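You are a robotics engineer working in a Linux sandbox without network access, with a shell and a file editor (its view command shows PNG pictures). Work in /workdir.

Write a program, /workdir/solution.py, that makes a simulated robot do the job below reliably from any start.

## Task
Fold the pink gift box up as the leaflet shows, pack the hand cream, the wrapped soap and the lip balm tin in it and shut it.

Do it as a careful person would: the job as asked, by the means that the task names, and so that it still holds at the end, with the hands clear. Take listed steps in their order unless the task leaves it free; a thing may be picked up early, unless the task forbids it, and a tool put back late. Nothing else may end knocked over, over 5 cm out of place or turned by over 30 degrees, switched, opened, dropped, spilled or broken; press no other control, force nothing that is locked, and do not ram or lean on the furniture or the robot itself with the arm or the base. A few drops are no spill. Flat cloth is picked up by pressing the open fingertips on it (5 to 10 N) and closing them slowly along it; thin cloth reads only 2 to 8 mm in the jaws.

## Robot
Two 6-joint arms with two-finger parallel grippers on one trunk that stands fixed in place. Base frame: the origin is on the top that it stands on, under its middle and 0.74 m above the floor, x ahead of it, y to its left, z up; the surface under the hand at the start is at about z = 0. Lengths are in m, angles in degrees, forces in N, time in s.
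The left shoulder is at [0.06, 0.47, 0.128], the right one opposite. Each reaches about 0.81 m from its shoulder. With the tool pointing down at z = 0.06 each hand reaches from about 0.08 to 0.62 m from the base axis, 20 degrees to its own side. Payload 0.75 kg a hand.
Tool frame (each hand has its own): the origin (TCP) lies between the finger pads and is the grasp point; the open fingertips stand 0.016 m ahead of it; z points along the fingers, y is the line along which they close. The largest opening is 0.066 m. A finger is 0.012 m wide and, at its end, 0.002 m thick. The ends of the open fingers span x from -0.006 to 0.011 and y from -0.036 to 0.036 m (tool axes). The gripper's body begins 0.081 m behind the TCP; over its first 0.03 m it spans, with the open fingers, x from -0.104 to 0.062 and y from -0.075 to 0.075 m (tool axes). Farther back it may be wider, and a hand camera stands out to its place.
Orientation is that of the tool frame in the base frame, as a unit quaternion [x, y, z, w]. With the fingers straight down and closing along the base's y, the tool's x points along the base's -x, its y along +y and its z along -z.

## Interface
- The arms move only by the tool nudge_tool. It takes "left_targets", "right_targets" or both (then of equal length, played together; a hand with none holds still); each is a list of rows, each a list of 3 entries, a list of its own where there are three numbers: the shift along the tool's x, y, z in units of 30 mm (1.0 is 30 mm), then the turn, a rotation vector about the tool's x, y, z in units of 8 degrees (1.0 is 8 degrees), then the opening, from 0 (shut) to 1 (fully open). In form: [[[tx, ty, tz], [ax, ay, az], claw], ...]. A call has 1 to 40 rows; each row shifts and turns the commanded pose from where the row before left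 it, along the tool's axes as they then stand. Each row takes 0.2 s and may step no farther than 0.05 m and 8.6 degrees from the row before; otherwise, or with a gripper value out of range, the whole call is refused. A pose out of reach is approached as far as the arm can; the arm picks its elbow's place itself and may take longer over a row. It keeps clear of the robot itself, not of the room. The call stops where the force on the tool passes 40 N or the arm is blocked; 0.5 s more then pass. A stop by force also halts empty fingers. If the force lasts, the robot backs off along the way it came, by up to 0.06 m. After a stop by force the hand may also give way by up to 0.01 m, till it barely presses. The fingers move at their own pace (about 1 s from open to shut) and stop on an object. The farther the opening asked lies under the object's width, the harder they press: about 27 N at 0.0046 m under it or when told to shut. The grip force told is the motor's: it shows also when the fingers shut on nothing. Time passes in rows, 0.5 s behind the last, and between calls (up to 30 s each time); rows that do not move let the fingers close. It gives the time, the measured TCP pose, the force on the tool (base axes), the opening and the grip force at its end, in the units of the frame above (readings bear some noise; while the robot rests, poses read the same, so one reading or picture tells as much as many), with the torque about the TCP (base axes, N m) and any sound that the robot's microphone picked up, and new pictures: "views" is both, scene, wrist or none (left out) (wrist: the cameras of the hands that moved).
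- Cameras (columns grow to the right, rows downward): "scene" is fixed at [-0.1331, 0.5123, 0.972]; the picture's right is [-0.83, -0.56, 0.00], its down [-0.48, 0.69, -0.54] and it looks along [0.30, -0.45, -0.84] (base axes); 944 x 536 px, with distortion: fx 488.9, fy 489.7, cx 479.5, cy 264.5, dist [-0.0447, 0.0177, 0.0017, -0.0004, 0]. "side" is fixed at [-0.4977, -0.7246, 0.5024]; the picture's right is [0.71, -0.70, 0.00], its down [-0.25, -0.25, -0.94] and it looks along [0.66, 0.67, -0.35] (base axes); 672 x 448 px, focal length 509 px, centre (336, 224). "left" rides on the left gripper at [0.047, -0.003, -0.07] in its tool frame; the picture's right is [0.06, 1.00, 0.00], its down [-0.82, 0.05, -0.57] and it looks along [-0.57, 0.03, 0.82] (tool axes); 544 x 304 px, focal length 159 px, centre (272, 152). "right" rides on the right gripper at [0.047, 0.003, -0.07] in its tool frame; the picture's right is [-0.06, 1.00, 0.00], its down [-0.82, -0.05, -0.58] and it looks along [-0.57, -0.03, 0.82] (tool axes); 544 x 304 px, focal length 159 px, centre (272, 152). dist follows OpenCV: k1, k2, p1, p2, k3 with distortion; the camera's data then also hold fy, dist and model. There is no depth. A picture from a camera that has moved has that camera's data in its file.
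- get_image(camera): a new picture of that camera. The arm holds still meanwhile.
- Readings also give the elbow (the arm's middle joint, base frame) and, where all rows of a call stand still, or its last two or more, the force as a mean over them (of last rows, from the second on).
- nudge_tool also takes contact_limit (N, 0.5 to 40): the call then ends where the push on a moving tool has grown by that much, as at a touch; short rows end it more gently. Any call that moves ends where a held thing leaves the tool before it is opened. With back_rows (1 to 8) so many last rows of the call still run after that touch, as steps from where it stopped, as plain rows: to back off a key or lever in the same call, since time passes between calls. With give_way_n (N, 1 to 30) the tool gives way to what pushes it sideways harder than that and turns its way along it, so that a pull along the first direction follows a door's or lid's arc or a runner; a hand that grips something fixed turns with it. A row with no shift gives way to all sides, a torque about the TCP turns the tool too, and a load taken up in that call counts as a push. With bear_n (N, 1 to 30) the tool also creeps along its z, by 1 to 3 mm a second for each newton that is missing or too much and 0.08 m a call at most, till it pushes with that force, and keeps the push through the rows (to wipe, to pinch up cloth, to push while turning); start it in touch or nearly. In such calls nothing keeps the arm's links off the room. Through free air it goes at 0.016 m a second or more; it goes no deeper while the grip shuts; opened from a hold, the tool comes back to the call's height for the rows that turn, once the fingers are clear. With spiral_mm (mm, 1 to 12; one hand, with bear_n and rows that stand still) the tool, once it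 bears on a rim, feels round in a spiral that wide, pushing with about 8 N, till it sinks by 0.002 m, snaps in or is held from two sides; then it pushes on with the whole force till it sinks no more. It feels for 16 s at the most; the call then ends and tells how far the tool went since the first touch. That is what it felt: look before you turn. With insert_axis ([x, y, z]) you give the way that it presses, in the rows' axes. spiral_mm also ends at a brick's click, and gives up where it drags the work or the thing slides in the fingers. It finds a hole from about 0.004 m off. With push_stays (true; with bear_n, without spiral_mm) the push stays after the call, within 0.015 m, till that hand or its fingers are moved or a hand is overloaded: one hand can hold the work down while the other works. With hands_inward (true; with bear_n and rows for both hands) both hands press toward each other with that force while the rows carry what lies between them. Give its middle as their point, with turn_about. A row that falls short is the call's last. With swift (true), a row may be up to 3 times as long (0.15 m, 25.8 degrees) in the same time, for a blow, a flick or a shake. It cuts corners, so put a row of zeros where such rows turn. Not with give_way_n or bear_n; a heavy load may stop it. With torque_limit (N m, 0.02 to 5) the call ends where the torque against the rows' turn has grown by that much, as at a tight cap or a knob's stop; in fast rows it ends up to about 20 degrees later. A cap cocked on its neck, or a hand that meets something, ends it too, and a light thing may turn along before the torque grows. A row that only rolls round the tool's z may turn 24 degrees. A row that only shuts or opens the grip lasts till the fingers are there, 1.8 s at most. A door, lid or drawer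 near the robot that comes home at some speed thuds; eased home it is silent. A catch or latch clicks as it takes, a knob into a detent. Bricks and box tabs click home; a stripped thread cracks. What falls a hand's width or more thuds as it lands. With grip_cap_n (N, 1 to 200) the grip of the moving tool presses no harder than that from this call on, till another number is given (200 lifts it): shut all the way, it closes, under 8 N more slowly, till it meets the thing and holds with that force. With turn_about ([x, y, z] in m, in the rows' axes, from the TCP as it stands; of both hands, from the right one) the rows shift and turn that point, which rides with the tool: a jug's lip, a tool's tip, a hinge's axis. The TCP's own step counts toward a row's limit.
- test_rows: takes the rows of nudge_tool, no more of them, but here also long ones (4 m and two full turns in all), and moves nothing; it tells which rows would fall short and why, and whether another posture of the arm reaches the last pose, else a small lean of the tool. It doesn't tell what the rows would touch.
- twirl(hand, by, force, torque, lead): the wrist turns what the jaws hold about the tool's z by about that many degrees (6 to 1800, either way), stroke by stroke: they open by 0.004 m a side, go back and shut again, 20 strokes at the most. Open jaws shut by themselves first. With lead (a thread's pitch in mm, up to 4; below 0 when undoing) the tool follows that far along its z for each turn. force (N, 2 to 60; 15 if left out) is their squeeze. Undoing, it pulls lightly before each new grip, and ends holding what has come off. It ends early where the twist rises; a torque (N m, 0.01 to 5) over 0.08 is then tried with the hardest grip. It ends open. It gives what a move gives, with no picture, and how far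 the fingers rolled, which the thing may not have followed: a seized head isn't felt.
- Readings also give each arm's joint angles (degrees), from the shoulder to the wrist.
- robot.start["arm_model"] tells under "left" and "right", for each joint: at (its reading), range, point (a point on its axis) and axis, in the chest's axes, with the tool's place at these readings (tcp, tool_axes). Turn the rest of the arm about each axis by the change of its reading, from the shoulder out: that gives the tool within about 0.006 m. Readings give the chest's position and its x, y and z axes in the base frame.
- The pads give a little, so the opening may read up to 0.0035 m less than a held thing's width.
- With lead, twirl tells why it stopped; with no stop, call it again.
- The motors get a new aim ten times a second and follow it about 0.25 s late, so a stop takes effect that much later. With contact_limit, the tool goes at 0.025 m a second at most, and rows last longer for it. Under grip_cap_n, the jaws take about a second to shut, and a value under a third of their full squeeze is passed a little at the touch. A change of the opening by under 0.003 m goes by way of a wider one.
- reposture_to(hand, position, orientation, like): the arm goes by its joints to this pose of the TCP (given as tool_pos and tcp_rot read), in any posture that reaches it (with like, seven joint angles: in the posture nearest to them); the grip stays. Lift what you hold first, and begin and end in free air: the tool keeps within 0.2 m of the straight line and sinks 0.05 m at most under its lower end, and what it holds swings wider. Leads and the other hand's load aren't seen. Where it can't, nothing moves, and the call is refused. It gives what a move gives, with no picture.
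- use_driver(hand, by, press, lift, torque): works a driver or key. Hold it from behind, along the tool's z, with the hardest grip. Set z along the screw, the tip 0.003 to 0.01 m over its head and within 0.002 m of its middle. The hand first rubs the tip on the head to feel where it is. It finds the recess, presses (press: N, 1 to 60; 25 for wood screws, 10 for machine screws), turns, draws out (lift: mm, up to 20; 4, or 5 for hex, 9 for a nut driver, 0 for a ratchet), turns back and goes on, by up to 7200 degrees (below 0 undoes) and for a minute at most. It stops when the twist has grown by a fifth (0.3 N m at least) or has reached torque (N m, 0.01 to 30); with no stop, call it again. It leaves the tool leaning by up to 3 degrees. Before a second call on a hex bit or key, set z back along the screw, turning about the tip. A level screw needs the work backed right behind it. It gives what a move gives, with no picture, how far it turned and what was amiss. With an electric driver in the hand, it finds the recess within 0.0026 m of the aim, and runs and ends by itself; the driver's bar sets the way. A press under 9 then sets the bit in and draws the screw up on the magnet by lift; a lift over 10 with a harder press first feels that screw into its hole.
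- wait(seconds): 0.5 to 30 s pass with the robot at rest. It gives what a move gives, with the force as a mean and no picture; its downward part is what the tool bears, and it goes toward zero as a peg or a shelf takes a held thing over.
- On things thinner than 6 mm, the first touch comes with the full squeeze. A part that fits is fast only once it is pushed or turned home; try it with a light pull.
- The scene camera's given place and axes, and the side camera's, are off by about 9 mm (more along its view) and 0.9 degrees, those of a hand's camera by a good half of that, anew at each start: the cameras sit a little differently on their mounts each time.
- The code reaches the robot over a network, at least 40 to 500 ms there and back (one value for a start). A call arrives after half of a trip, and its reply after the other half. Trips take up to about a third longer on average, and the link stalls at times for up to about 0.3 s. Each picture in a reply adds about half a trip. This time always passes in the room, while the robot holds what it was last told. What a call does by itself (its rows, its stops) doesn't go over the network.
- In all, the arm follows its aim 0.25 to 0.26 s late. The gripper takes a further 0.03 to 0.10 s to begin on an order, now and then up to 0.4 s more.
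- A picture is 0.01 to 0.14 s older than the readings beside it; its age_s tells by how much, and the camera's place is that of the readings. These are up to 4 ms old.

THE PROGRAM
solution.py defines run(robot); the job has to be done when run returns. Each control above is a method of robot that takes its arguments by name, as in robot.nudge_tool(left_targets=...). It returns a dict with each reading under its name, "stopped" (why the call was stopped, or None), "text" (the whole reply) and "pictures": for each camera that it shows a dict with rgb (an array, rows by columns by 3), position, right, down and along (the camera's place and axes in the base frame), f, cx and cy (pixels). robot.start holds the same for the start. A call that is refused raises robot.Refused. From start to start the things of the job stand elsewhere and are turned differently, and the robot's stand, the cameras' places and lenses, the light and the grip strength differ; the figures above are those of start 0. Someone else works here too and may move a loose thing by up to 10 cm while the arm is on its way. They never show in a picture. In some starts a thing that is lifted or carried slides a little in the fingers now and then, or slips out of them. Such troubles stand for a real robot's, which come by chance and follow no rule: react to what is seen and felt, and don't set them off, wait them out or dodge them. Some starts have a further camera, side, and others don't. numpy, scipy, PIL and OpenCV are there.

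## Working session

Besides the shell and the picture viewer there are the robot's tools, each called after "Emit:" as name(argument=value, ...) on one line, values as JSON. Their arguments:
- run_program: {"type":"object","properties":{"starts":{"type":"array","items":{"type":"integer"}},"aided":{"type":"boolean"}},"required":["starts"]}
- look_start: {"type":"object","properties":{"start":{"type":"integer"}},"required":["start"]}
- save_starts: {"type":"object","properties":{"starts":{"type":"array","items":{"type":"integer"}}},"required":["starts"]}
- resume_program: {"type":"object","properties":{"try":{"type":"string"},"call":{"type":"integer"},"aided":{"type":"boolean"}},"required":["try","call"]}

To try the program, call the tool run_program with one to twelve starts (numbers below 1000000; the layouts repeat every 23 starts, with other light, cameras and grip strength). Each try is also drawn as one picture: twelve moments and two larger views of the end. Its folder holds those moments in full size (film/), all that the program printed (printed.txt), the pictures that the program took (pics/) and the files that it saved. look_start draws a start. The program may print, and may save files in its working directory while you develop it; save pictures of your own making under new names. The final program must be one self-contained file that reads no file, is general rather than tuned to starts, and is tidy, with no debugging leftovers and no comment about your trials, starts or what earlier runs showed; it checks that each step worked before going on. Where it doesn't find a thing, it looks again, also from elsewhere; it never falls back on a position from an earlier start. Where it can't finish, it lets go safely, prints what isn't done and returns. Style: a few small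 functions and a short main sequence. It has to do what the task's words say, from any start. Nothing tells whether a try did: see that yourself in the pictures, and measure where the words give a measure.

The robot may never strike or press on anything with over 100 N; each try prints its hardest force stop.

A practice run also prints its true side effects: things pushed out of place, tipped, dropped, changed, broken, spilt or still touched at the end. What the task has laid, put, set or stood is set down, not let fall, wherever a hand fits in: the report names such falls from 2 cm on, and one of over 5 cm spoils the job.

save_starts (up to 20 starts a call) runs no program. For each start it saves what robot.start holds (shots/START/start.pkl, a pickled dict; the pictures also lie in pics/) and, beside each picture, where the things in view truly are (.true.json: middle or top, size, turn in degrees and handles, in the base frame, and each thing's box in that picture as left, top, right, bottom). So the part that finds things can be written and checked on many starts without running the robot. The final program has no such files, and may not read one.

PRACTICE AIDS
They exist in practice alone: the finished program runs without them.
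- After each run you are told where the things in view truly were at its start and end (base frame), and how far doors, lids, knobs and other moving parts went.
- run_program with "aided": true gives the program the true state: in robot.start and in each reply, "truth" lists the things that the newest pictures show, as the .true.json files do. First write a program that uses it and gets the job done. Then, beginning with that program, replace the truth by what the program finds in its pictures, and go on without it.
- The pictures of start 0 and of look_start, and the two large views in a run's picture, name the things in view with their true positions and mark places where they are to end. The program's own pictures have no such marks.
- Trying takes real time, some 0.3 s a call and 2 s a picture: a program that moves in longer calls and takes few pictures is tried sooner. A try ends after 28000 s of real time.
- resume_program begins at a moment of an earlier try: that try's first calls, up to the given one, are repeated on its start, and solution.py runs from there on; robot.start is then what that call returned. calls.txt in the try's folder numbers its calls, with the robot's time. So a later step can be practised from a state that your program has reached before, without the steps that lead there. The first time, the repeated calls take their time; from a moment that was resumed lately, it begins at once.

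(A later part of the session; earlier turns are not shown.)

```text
start 163: the program ran to its end; ended at 1160 s after 414 calls; force stops 0; side effects: none; picture: runs/099_start163/film.png
truly, at the start (base frame, m): pink gift box middle [0.166, -0.035, 0.002], turned -179.0 degrees; hand cream middle [0.228, 0.295, 0.019], turned -75.0 degrees; pink gift box inside top [0.166, -0.036, 0.003], turned -179.0 degrees; wrapped soap middle [0.158, 0.275, 0.019], turned -75.0 degrees; lip balm tin middle [0.085, 0.255, 0.019], turned -75.0 degrees; gift box leaflet middle [0.447, 0.015, 0.133], turned -96.0 degrees; pink gift box left side middle [0.273, -0.032, 0.002], turned to -0.0 degrees (shut 90.0, open 0.0); pink gift box left front ear middle [0.27, 0.08, 0.002], turned to -0.0 degrees (shut 90.0, open 0.0); pink gift box front wall middle [0.163, 0.078, 0.002], turned to -0.0 degrees (shut 90.0, open 0.0); pink gift box wall top middle [0.162, 0.107, 0.002], turned to -0.0 degrees (shut 90.0, open 0.0); pink gift box left back ear middle [0.275, -0.144, 0.002], turned to 0.0 degrees (shut 90.0, open 0.0); pink gift box inner wall middle [0.162, 0.135, 0.002], turned to -0.0 degrees (shut 90.0, open 0.0); pink gift box back wall middle [0.168, -0.147, 0.002], turned to -0.0 degrees (shut 90.0, open 0.0); pink gift box right side middle [0.059, -0.037, 0.002], turned to -0.0 degrees (shut 90.0, open 0.0); pink gift box right front ear middle [0.056, 0.075, 0.002], turned to -0.0 degrees (shut 90.0, open 0.0); pink gift box left lid wing middle [0.268, -0.255, 0.002], turned to 0.0 degrees (shut 90.0, open 0.0)
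truly, at the end (base frame, m): pink gift box middle [0.183, -0.004, 0.002], turned 179.0 degrees; hand cream middle [0.178, -0.042, 0.013], turned -1.0 degrees; pink gift box inside top [0.183, -0.006, 0.003], turned 179.0 degrees; wrapped soap middle [0.206, 0.02, 0.013], turned 89.0 degrees; lip balm tin middle [0.151, 0.017, 0.013], turned 15.0 degrees; gift goods board middle [0.156, 0.275, 0.005], turned -75.0 degrees; pink gift box left back ear middle [0.235, -0.088, 0.027], turned to 89.4 degrees (shut 90.0, open 0.0); pink gift box left front ear middle [0.237, 0.078, 0.027], turned to 89.6 degrees (shut 90.0, open 0.0); pink gift box wall top middle [0.184, 0.079, 0.053], turned to 82.9 degrees (shut 90.0, open 0.0); pink gift box back wall middle [0.182, -0.092, 0.027], turned to 87.5 degrees (shut 90.0, open 0.0); pink gift box front wall middle [0.185, 0.083, 0.027], turned to 89.5 degrees (shut 90.0, open 0.0); pink gift box inner wall middle [0.184, 0.075, 0.028], turned to 96.3 degrees (shut 90.0, open 0.0); pink gift box lid flap middle [0.184, 0.071, 0.032], turned to 87.5 degrees (shut 90.0, open 0.0); gift box leaflet middle [0.447, 0.015, 0.133], turned -96.0 degrees; pink gift box right back ear middle [0.129, -0.087, 0.027], turned to 89.8 degrees (shut 90.0, open 0.0); pink gift box right front ear middle [0.132, 0.08, 0.027], turned to 89.6 degrees (shut 90.0, open 0.0)
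truly, parts that move: pink gift box left side turns from 90 (shut) to 0 (open) degrees: -0 at the start, -0 to 147.5 on the way, 89.6 at the end; pink gift box left front ear turns from 90 (shut) to 0 (open) degrees: -0 at the start, -30.7 to 152.4 on the way, 89.6 at the end; pink gift box front wall turns from 90 (shut) to 0 (open) degrees: -0 at the start, -0.1 to 90 on the way, 89.5 at the end; pink gift box wall top turns from 90 (shut) to 0 (open) degrees: -0 at the start, -0 to 96.9 on the way, 82.9 at the end; pink gift box left back ear turns from 90 (shut) to 0 (open) degrees: 0 at the start, -30.6 to 150.2 on the way, 89.4 at the end; pink gift box inner wall turns from 90 (shut) to 0 (open) degrees: -0 at the start, -0.2 to 110.1 on the way, 96.3 at the end; pink gift box back wall turns from 90 (shut) to 0 (open) degrees: -0 at the start, -0.4 to 90.5 on the way, 87.5 at the end; pink gift box right side turns from 90 (shut) to 0 (open) degrees: -0 at the start, -0 to 158.2 on the way, 89.6 at the end
The box is folded, packed and shut.

start 164: the program ran to its end; ended at 1100 s after 404 calls; force stops 0; side effects: none; picture: runs/099_start164/film.png
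truly, at the start (base frame, m): pink gift box middle [0.22, -0.022, 0.002], turned 173.0 degrees; hand cream middle [0.258, 0.283, 0.019], turned -84.0 degrees; pink gift box inside top [0.22, -0.023, 0.003], turned 173.0 degrees; wrapped soap middle [0.185, 0.275, 0.019], turned -84.0 degrees; lip balm tin middle [0.11, 0.268, 0.019], turned -84.0 degrees; pink gift box left lid wing middle [0.288, -0.255, 0.002], turned to 0.0 degrees (shut 90.0, open 0.0); pink gift box lid flap middle [0.18, -0.341, 0.002], turned to 0.0 degrees (shut 90.0, open 0.0); pink gift box lid middle [0.192, -0.239, 0.002], turned to 0.0 degrees (shut 90.0, open 0.0); pink gift box left back ear middle [0.312, -0.146, 0.002], turned to 0.0 degrees (shut 90.0, open 0.0); gift goods board middle [0.183, 0.275, 0.005], turned -84.0 degrees; pink gift box right lid wing middle [0.096, -0.231, 0.002], turned to 0.0 degrees (shut 90.0, open 0.0); pink gift box back wall middle [0.206, -0.133, 0.002], turned to -0.0 degrees (shut 90.0, open 0.0)
truly, at the end (base frame, m): pink gift box middle [0.184, -0.007, 0.002], turned 180.0 degrees; hand cream middle [0.18, -0.046, 0.013], turned 1.0 degrees; pink gift box inside top [0.184, -0.009, 0.003], turned 180.0 degrees; wrapped soap middle [0.208, 0.016, 0.013], turned 89.0 degrees; lip balm tin middle [0.151, 0.013, 0.013], turned 5.0 degrees; gift goods board middle [0.183, 0.275, 0.005], turned -84.0 degrees; pink gift box left back ear middle [0.237, -0.091, 0.027], turned to 89.6 degrees (shut 90.0, open 0.0); pink gift box left front ear middle [0.237, 0.076, 0.027], turned to 89.6 degrees (shut 90.0, open 0.0); pink gift box wall top middle [0.185, 0.076, 0.053], turned to 84.8 degrees (shut 90.0, open 0.0); pink gift box back wall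 middle [0.184, -0.095, 0.027], turned to 87.6 degrees (shut 90.0, open 0.0); pink gift box front wall middle [0.185, 0.08, 0.027], turned to 89.5 degrees (shut 90.0, open 0.0); pink gift box inner wall middle [0.185, 0.073, 0.028], turned to 94.4 degrees (shut 90.0, open 0.0); pink gift box lid flap middle [0.185, 0.068, 0.03], turned to 86.8 degrees (shut 90.0, open 0.0); gift box leaflet middle [0.521, 0.05, 0.133], turned -76.0 degrees; pink gift box left lid wing middle [0.26, -0.011, 0.032], turned to 94.3 degrees (shut 90.0, open 0.0); pink gift box left side middle [0.266, -0.008, 0.027], turned to 89.8 degrees (shut 90.0, open 0.0)
truly, parts that move: pink gift box left lid wing turns from 90 (shut) to 0 (open) degrees: 0 at the start, 0 to 158.6 on the way, 94.3 at the end; pink gift box lid flap turns from 90 (shut) to 0 (open) degrees: 0 at the start, 0 to 128.5 on the way, 86.8 at the end; pink gift box lid turns from 90 (shut) to 0 (open) degrees: 0 at the start, -3 to 93.4 on the way, 92.9 at the end; pink gift box left back ear turns from 90 (shut) to 0 (open) degrees: 0 at the start, -41.7 to 153.6 on the way, 89.6 at the end; pink gift box right lid wing turns from 90 (shut) to 0 (open) degrees: 0 at the start, 0 to 159.9 on the way, 95.1 at the end; pink gift box back wall turns from 90 (shut) to 0 (open) degrees: -0 at the start, -0.6 to 90.5 on the way, 87.6 at the end; pink gift box front wall turns from 90 (shut) to 0 (open) degrees: -0 at the start, -0 to 90 on the way, 89.5 at the end; pink gift box right front ear turns from 90 (shut) to 0 (open) degrees: -0 at the start, -75 to 153.5 on the way, 89.6 at the end
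The box is folded, packed and shut.

start 170: the program ran to its end; ended at 1049 s after 401 calls; force stops 0; side effects: none; picture: runs/099_start170/film.png
truly, at the start (base frame, m): pink gift box middle [0.186, -0.088, 0.002], turned 176.0 degrees; hand cream middle [0.251, 0.284, 0.019], turned -96.0 degrees; pink gift box inside top [0.186, -0.09, 0.003], turned 176.0 degrees; wrapped soap middle [0.179, 0.292, 0.019], turned -96.0 degrees; lip balm tin middle [0.103, 0.301, 0.019], turned -96.0 degrees; pink gift box left lid wing middle [0.265, -0.317, 0.002], turned to 0.0 degrees (shut 90.0, open 0.0); pink gift box lid flap middle [0.161, -0.409, 0.002], turned to 0.0 degrees (shut 90.0, open 0.0); pink gift box lid middle [0.169, -0.307, 0.002], turned to 0.0 degrees (shut 90.0, open 0.0); pink gift box left back ear middle [0.284, -0.208, 0.002], turned to 0.0 degrees (shut 90.0, open 0.0); gift goods board middle [0.177, 0.292, 0.005], turned -96.0 degrees; pink gift box back wall middle [0.177, -0.2, 0.002], turned to -0.0 degrees (shut 90.0, open 0.0); pink gift box right lid wing middle [0.072, -0.302, 0.002], turned to 0.0 degrees (shut 90.0, open 0.0); gift box leaflet middle [0.449, -0.055, 0.133], turned -94.0 degrees; pink gift box left side middle [0.293, -0.096, 0.002], turned to -0.0 degrees (shut 90.0, open 0.0)
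truly, at the end (base frame, m): pink gift box middle [0.184, -0.007, 0.002], turned -179.0 degrees; hand cream middle [0.18, -0.044, 0.013], turned 1.0 degrees; pink gift box inside top [0.184, -0.009, 0.003], turned -179.0 degrees; wrapped soap middle [0.207, 0.019, 0.013], turned 91.0 degrees; lip balm tin middle [0.15, 0.015, 0.013], turned -7.0 degrees; gift goods board middle [0.177, 0.293, 0.005], turned -96.0 degrees; pink gift box left back ear middle [0.238, -0.09, 0.027], turned to 89.4 degrees (shut 90.0, open 0.0); gift box leaflet middle [0.449, -0.055, 0.133], turned -94.0 degrees; pink gift box left front ear middle [0.236, 0.077, 0.027], turned to 89.6 degrees (shut 90.0, open 0.0); pink gift box back wall middle [0.185, -0.095, 0.027], turned to 87.5 degrees (shut 90.0, open 0.0); pink gift box wall top middle [0.183, 0.076, 0.053], turned to 82.2 degrees (shut 90.0, open 0.0); pink gift box front wall middle [0.183, 0.08, 0.027], turned to 89.5 degrees (shut 90.0, open 0.0); pink gift box inner wall middle [0.184, 0.072, 0.028], turned to 96.9 degrees (shut 90.0, open 0.0); pink gift box lid flap middle [0.184, 0.068, 0.033], turned to 87.7 degrees (shut 90.0, open 0.0); pink gift box right back ear middle [0.132, -0.091, 0.027], turned to 89.5 degrees (shut 90.0, open 0.0); pink gift box right front ear middle [0.131, 0.076, 0.027], turned to 89.6 degrees (shut 90.0, open 0.0)
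truly, parts that move: pink gift box left lid wing turns from 90 (shut) to 0 (open) degrees: 0 at the start, 0 to 161.7 on the way, 96.1 at the end; pink gift box lid flap turns from 90 (shut) to 0 (open) degrees: 0 at the start, 0 to 138.8 on the way, 87.7 at the end; pink gift box lid turns from 90 (shut) to 0 (open) degrees: 0 at the start, -3 to 92.9 on the way, 92 at the end; pink gift box left back ear turns from 90 (shut) to 0 (open) degrees: 0 at the start, -28.4 to 152.1 on the way, 89.4 at the end; pink gift box back wall turns from 90 (shut) to 0 (open) degrees: -0 at the start, -0.3 to 90.5 on the way, 87.5 at the end; pink gift box right lid wing turns from 90 (shut) to 0 (open) degrees: 0 at the start, 0 to 156.9 on the way, 93.5 at the end; pink gift box left side turns from 90 (shut) to 0 (open) degrees: -0 at the start, -0 to 147 on the way, 89.6 at the end; pink gift box wall top turns from 90 (shut) to 0 (open) degrees: -0 at the start, -0 to 97 on the way, 82.2 at the end
The box is folded, packed and shut.

start 172: the program ran to its end; ended at 1062 s after 406 calls; force stops 0; side effects: none; picture: runs/099_start172/film.png
truly, at the start (base frame, m): pink gift box middle [0.218, -0.044, 0.002], turned 31.0 degrees; hand cream middle [0.043, -0.266, 0.019], turned 75.0 degrees; pink gift box inside top [0.217, -0.042, 0.003], turned 31.0 degrees; wrapped soap middle [0.114, -0.284, 0.019], turned 75.0 degrees; lip balm tin middle [0.187, -0.303, 0.019], turned 75.0 degrees; pink gift box inner wall middle [0.304, -0.19, 0.002], turned to -0.0 degrees (shut 90.0, open 0.0); pink gift box wall top middle [0.289, -0.165, 0.002], turned to -0.0 degrees (shut 90.0, open 0.0); gift goods board middle [0.116, -0.285, 0.005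], turned 75.0 degrees; pink gift box left front ear middle [0.183, -0.195, 0.002], turned to -0.0 degrees (shut 90.0, open 0.0); pink gift box front wall middle [0.275, -0.14, 0.002], turned to -0.0 degrees (shut 90.0, open 0.0); pink gift box right front ear middle [0.367, -0.086, 0.002], turned to -0.0 degrees (shut 90.0, open 0.0); pink gift box right lid wing middle [0.188, 0.197, 0.002], turned to 0.0 degrees (shut 90.0, open 0.0)
truly, at the end (base frame, m): pink gift box middle [0.184, 0.006, 0.002], turned 1.0 degrees; hand cream middle [0.18, 0.043, 0.013], turned 0.0 degrees; pink gift box inside top [0.184, 0.008, 0.003], turned 1.0 degrees; wrapped soap middle [0.209, -0.018, 0.013], turned -89.0 degrees; lip balm tin middle [0.153, -0.017, 0.013], turned -14.0 degrees; gift goods board middle [0.116, -0.285, 0.005], turned 75.0 degrees; pink gift box right back ear middle [0.236, 0.09, 0.027], turned to 90.2 degrees (shut 90.0, open 0.0); pink gift box right front ear middle [0.238, -0.076, 0.027], turned to 89.6 degrees (shut 90.0, open 0.0); pink gift box back wall middle [0.183, 0.094, 0.027], turned to 87.6 degrees (shut 90.0, open 0.0); pink gift box wall top middle [0.186, -0.077, 0.053], turned to 88.1 degrees (shut 90.0, open 0.0); pink gift box front wall middle [0.186, -0.08, 0.027], turned to 89.4 degrees (shut 90.0, open 0.0); pink gift box inner wall middle [0.186, -0.073, 0.028], turned to 91.1 degrees (shut 90.0, open 0.0); pink gift box lid flap middle [0.186, -0.069, 0.032], turned to 87.4 degrees (shut 90.0, open 0.0); pink gift box left back ear middle [0.13, 0.089, 0.027], turned to 90.1 degrees (shut 90.0, open 0.0); pink gift box left front ear middle [0.133, -0.078, 0.027], turned to 89.6 degrees (shut 90.0, open 0.0); pink gift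 box right lid wing middle [0.259, 0.011, 0.033], turned to 96.3 degrees (shut 90.0, open 0.0)
truly, parts that move: pink gift box inner wall turns from 90 (shut) to 0 (open) degrees: -0 at the start, -0.3 to 109.3 on the way, 91.1 at the end; pink gift box wall top turns from 90 (shut) to 0 (open) degrees: -0 at the start, -0 to 96.5 on the way, 88.1 at the end; pink gift box left front ear turns from 90 (shut) to 0 (open) degrees: -0 at the start, -75.5 to 151 on the way, 89.6 at the end; pink gift box front wall turns from 90 (shut) to 0 (open) degrees: -0 at the start, -0.1 to 89.9 on the way, 89.4 at the end; pink gift box right front ear turns from 90 (shut) to 0 (open) degrees: -0 at the start, -41.4 to 153.2 on the way, 89.6 at the end; pink gift box right lid wing turns from 90 (shut) to 0 (open) degrees: 0 at the start, 0 to 161.6 on the way, 96.3 at the end; pink gift box left side turns from 90 (shut) to 0 (open) degrees: -0 at the start, -0 to 160 on the way, 89.7 at the end; pink gift box lid flap turns from 90 (shut) to 0 (open) degrees: 0 at the start, 0 to 131.5 on the way, 87.4 at the end
The box is folded, packed and shut.

start 173: the program ran to its end; ended at 1091 s after 428 calls; force stops 0; side effects: none; picture: runs/099_start173/film.png
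truly, at the start (base frame, m): pink gift box middle [0.192, 0.053, 0.002], turned -29.0 degrees; hand cream middle [0.092, -0.276, 0.019], turned 79.0 degrees; pink gift box inside top [0.193, 0.055, 0.003], turned -29.0 degrees; wrapped soap middle [0.164, -0.29, 0.019], turned 79.0 degrees; lip balm tin middle [0.239, -0.304, 0.019], turned 79.0 degrees; pink gift box right side middle [0.286, 0.002, 0.002], turned to 0.0 degrees (shut 90.0, open 0.0); pink gift box right front ear middle [0.232, -0.097, 0.002], turned to -0.0 degrees (shut 90.0, open 0.0); pink gift box right back ear middle [0.34, 0.1, 0.002], turned to 0.0 degrees (shut 90.0, open 0.0); pink gift box front wall middle [0.138, -0.045, 0.002], turned to -0.0 degrees (shut 90.0, open 0.0); pink gift box back wall middle [0.246, 0.152, 0.002], turned to -0.0 degrees (shut 90.0, open 0.0); pink gift box wall top middle [0.124, -0.071, 0.002], turned to -0.0 degrees (shut 90.0, open 0.0); pink gift box inner wall middle [0.111, -0.096, 0.002], turned to -0.0 degrees (shut 90.0, open 0.0); pink gift box left side middle [0.098, 0.105, 0.002], turned to -0.0 degrees (shut 90.0, open 0.0); pink gift box right lid wing middle [0.384, 0.202, 0.002], turned to 0.0 degrees (shut 90.0, open 0.0); pink gift box left front ear middle [0.044, 0.006, 0.002], turned to -0.0 degrees (shut 90.0, open 0.0); pink gift box left back ear middle [0.152, 0.203, 0.002], turned to 0.0 degrees (shut 90.0, open 0.0)
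truly, at the end (base frame, m): pink gift box middle [0.179, 0.009, 0.002], turned 0.0 degrees; hand cream middle [0.173, 0.045, 0.013], turned 0.0 degrees; pink gift box inside top [0.179, 0.011, 0.003], turned 0.0 degrees; wrapped soap middle [0.203, -0.016, 0.013], turned -90.0 degrees; lip balm tin middle [0.149, -0.012, 0.013], turned -11.0 degrees; gift goods board middle [0.166, -0.29, 0.005], turned 79.0 degrees; pink gift box right back ear middle [0.233, 0.092, 0.027], turned to 90.1 degrees (shut 90.0, open 0.0); pink gift box right front ear middle [0.231, -0.074, 0.027], turned to 89.6 degrees (shut 90.0, open 0.0); pink gift box back wall middle [0.179, 0.097, 0.027], turned to 87.6 degrees (shut 90.0, open 0.0); pink gift box wall top middle [0.179, -0.074, 0.053], turned to 86.8 degrees (shut 90.0, open 0.0); pink gift box front wall middle [0.179, -0.078, 0.027], turned to 89.4 degrees (shut 90.0, open 0.0); pink gift box inner wall middle [0.179, -0.07, 0.028], turned to 92.4 degrees (shut 90.0, open 0.0); pink gift box lid flap middle [0.179, -0.066, 0.031], turned to 87.3 degrees (shut 90.0, open 0.0); pink gift box left back ear middle [0.126, 0.092, 0.027], turned to 90.4 degrees (shut 90.0, open 0.0); pink gift box left front ear middle [0.127, -0.074, 0.027], turned to 89.6 degrees (shut 90.0, open 0.0); pink gift box right lid wing middle [0.254, 0.013, 0.033], turned to 96.5 degrees (shut 90.0, open 0.0)
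truly, parts that move: pink gift box right side turns from 90 (shut) to 0 (open) degrees: 0 at the start, 0 to 149.6 on the way, 89.6 at the end; pink gift box right front ear turns from 90 (shut) to 0 (open) degrees: -0 at the start, -40 to 152.5 on the way, 89.6 at the end; pink gift box right back ear turns from 90 (shut) to 0 (open) degrees: 0 at the start, -40 to 153.5 on the way, 90.1 at the end; pink gift box front wall turns from 90 (shut) to 0 (open) degrees: -0 at the start, -0.1 to 90.4 on the way, 89.4 at the end; pink gift box back wall turns from 90 (shut) to 0 (open) degrees: -0 at the start, -0.4 to 90.5 on the way, 87.6 at the end; pink gift box wall top turns from 90 (shut) to 0 (open) degrees: -0 at the start, -0.5 to 96.8 on the way, 86.8 at the end; pink gift box inner wall turns from 90 (shut) to 0 (open) degrees: -0 at the start, -0.2 to 110.3 on the way, 92.4 at the end; pink gift box left side turns from 90 (shut) to 0 (open) degrees: -0 at the start, -0 to 159.3 on the way, 89.6 at the end
The box is folded, packed and shut.

start 179: the program ran to its end; ended at 963 s after 397 calls; force stops 0; side effects: none; picture: runs/099_start179/film.png
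truly, at the start (base frame, m): pink gift box middle [0.157, 0.016, 0.002], turned 12.0 degrees; hand cream middle [0.062, -0.272, 0.019], turned 74.0 degrees; pink gift box inside top [0.157, 0.018, 0.003], turned 12.0 degrees; wrapped soap middle [0.132, -0.292, 0.019], turned 74.0 degrees; lip balm tin middle [0.205, -0.313, 0.019], turned 74.0 degrees; pink gift box right side middle [0.262, 0.038, 0.002], turned to -0.0 degrees (shut 90.0, open 0.0); pink gift box right front ear middle [0.285, -0.072, 0.002], turned to -0.0 degrees (shut 90.0, open 0.0); pink gift box front wall middle [0.18, -0.094, 0.002], turned to -0.0 degrees (shut 90.0, open 0.0); pink gift box wall top middle [0.186, -0.122, 0.002], turned to -0.0 degrees (shut 90.0, open 0.0); pink gift box inner wall middle [0.191, -0.15, 0.002], turned to -0.0 degrees (shut 90.0, open 0.0); pink gift box right back ear middle [0.239, 0.147, 0.002], turned to 0.0 degrees (shut 90.0, open 0.0); pink gift box back wall middle [0.134, 0.126, 0.002], turned to -0.0 degrees (shut 90.0, open 0.0); pink gift box left side middle [0.052, -0.005, 0.002], turned to -0.0 degrees (shut 90.0, open 0.0); pink gift box left front ear middle [0.075, -0.116, 0.002], turned to -0.0 degrees (shut 90.0, open 0.0); pink gift box right lid wing middle [0.207, 0.254, 0.002], turned to 0.0 degrees (shut 90.0, open 0.0); pink gift box left back ear middle [0.03, 0.104, 0.002], turned to 0.0 degrees (shut 90.0, open 0.0)
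truly, at the end (base frame, m): pink gift box middle [0.175, 0.005, 0.002], turned 0.0 degrees; hand cream middle [0.169, 0.043, 0.013], turned 1.0 degrees; pink gift box inside top [0.175, 0.007, 0.003], turned 0.0 degrees; wrapped soap middle [0.201, -0.019, 0.013], turned -89.0 degrees; lip balm tin middle [0.145, -0.019, 0.013], turned -16.0 degrees; gift goods board middle [0.134, -0.293, 0.005], turned 74.0 degrees; pink gift box right back ear middle [0.228, 0.089, 0.027], turned to 89.6 degrees (shut 90.0, open 0.0); pink gift box right front ear middle [0.228, -0.078, 0.027], turned to 89.6 degrees (shut 90.0, open 0.0); pink gift box back wall middle [0.175, 0.093, 0.027], turned to 87.5 degrees (shut 90.0, open 0.0); pink gift box wall top middle [0.176, -0.078, 0.053], turned to 89.3 degrees (shut 90.0, open 0.0); pink gift box front wall middle [0.176, -0.082, 0.027], turned to 89.4 degrees (shut 90.0, open 0.0); pink gift box lid flap middle [0.176, -0.07, 0.034], turned to 88.0 degrees (shut 90.0, open 0.0); pink gift box inner wall middle [0.176, -0.075, 0.027], turned to 89.9 degrees (shut 90.0, open 0.0); pink gift box left back ear middle [0.122, 0.088, 0.027], turned to 89.5 degrees (shut 90.0, open 0.0); pink gift box right lid wing middle [0.25, 0.009, 0.034], turned to 97.1 degrees (shut 90.0, open 0.0); pink gift box left front ear middle [0.124, -0.079, 0.027], turned to 89.6 degrees (shut 90.0, open 0.0)
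truly, parts that move: pink gift box right side turns from 90 (shut) to 0 (open) degrees: -0 at the start, -0 to 152.8 on the way, 89.7 at the end; pink gift box right front ear turns from 90 (shut) to 0 (open) degrees: -0 at the start, -51.7 to 153.7 on the way, 89.6 at the end; pink gift box front wall turns from 90 (shut) to 0 (open) degrees: -0 at the start, -0.1 to 90 on the way, 89.4 at the end; pink gift box wall top turns from 90 (shut) to 0 (open) degrees: -0 at the start, -0.5 to 96.9 on the way, 89.3 at the end; pink gift box inner wall turns from 90 (shut) to 0 (open) degrees: -0 at the start, -0.2 to 110.7 on the way, 89.9 at the end; pink gift box right back ear turns from 90 (shut) to 0 (open) degrees: 0 at the start, -51.7 to 152.5 on the way, 89.6 at the end; pink gift box back wall turns from 90 (shut) to 0 (open) degrees: -0 at the start, -0.5 to 90.5 on the way, 87.5 at the end; pink gift box left side turns from 90 (shut) to 0 (open) degrees: -0 at the start, -0 to 159.7 on the way, 89.8 at the end
The box is folded, packed and shut.
```

```bash
cd /workdir && ls -la solution.py && python3 -m py_compile solution.py && wc -l solution.py && grep -nE "truth|open\(|imwrite|\.save\(|pickle|TODO|debug" solution.py; ls -d runs/099_* ; ls runs/099_* | head -30
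```

```text
-rw-r--r-- 1 agent agent 60852 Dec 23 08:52 solution.py
1279 solution.py
runs/099_start157
runs/099_start158
runs/099_start159
runs/099_start160
runs/099_start161
runs/099_start162
runs/099_start163
runs/099_start164
runs/099_start170
runs/099_start172
runs/099_start173
runs/099_start179
runs/099_start157:
calls.txt
film
film.png
pics
printed.txt
solution.py

runs/099_start158:
calls.txt
film
film.png
pics
printed.txt
solution.py

runs/099_start159:
calls.txt
film
film.png
pics
printed.txt
solution.py

runs/099_start160:
calls.txt
film
film.png
pics
printed.txt
```

```bash
cd /workdir && for d in runs/099_*; do echo "== $d"; cat $d/printed.txt 2>/dev/null | tail -8; done
```

```text
== runs/099_start157
The box is folded, packed and shut.
== runs/099_start158
The box is folded, packed and shut.
== runs/099_start159
The box is folded, packed and shut.
== runs/099_start160
Trying to fold up the far side: the fingers slip off the left side
The box is folded, packed and shut.
== runs/099_start161
The box is folded, packed and shut.
== runs/099_start162
The box is folded, packed and shut.
== runs/099_start163
The box is folded, packed and shut.
== runs/099_start164
The box is folded, packed and shut.
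== runs/099_start170
The box is folded, packed and shut.
== runs/099_start172
The box is folded, packed and shut.
== runs/099_start173
The box is folded, packed and shut.
== runs/099_start179
The box is folded, packed and shut.
```

View /workdir/runs/099_start160/film.png

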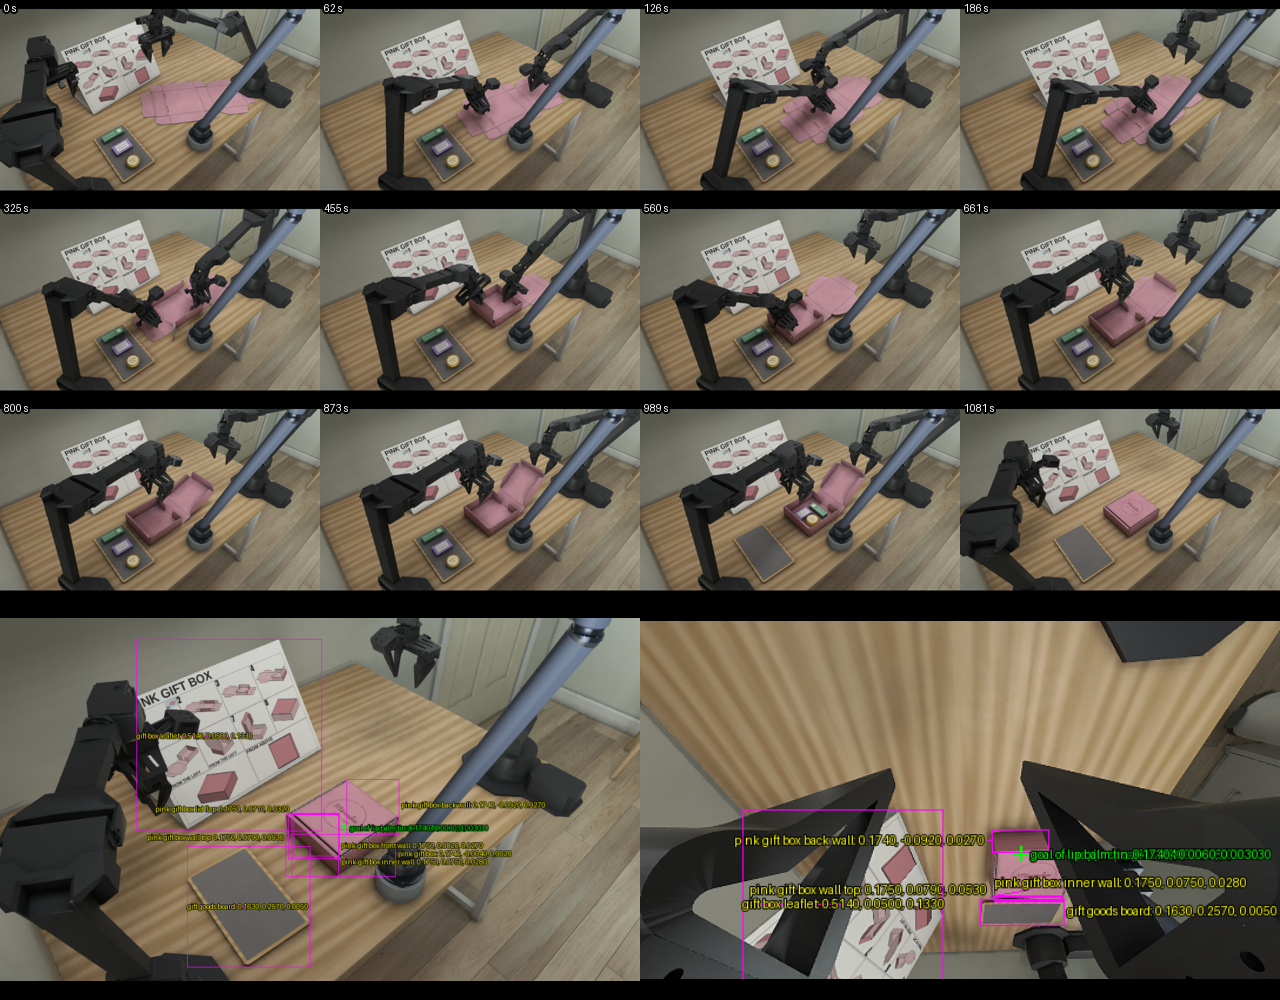

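```bash
cd /workdir && for d in runs/099_*; do cmp $d/solution.py solution.py && echo same; done; ls runs/099_start160/film; ls runs/099_start160/pics | tail -6
```

```text
same
same
same
same
same
same
same
same
same
same
same
same
00_0s.png
01_62s.png
02_126s.png
03_186s.png
04_325s.png
05_455s.png
06_560s.png
07_661s.png
08_800s.png
09_873s.png
10_989s.png
11_1081s.png
500_scene.json
500_scene.png
501_left.json
501_left.png
502_right.json
502_right.png
```

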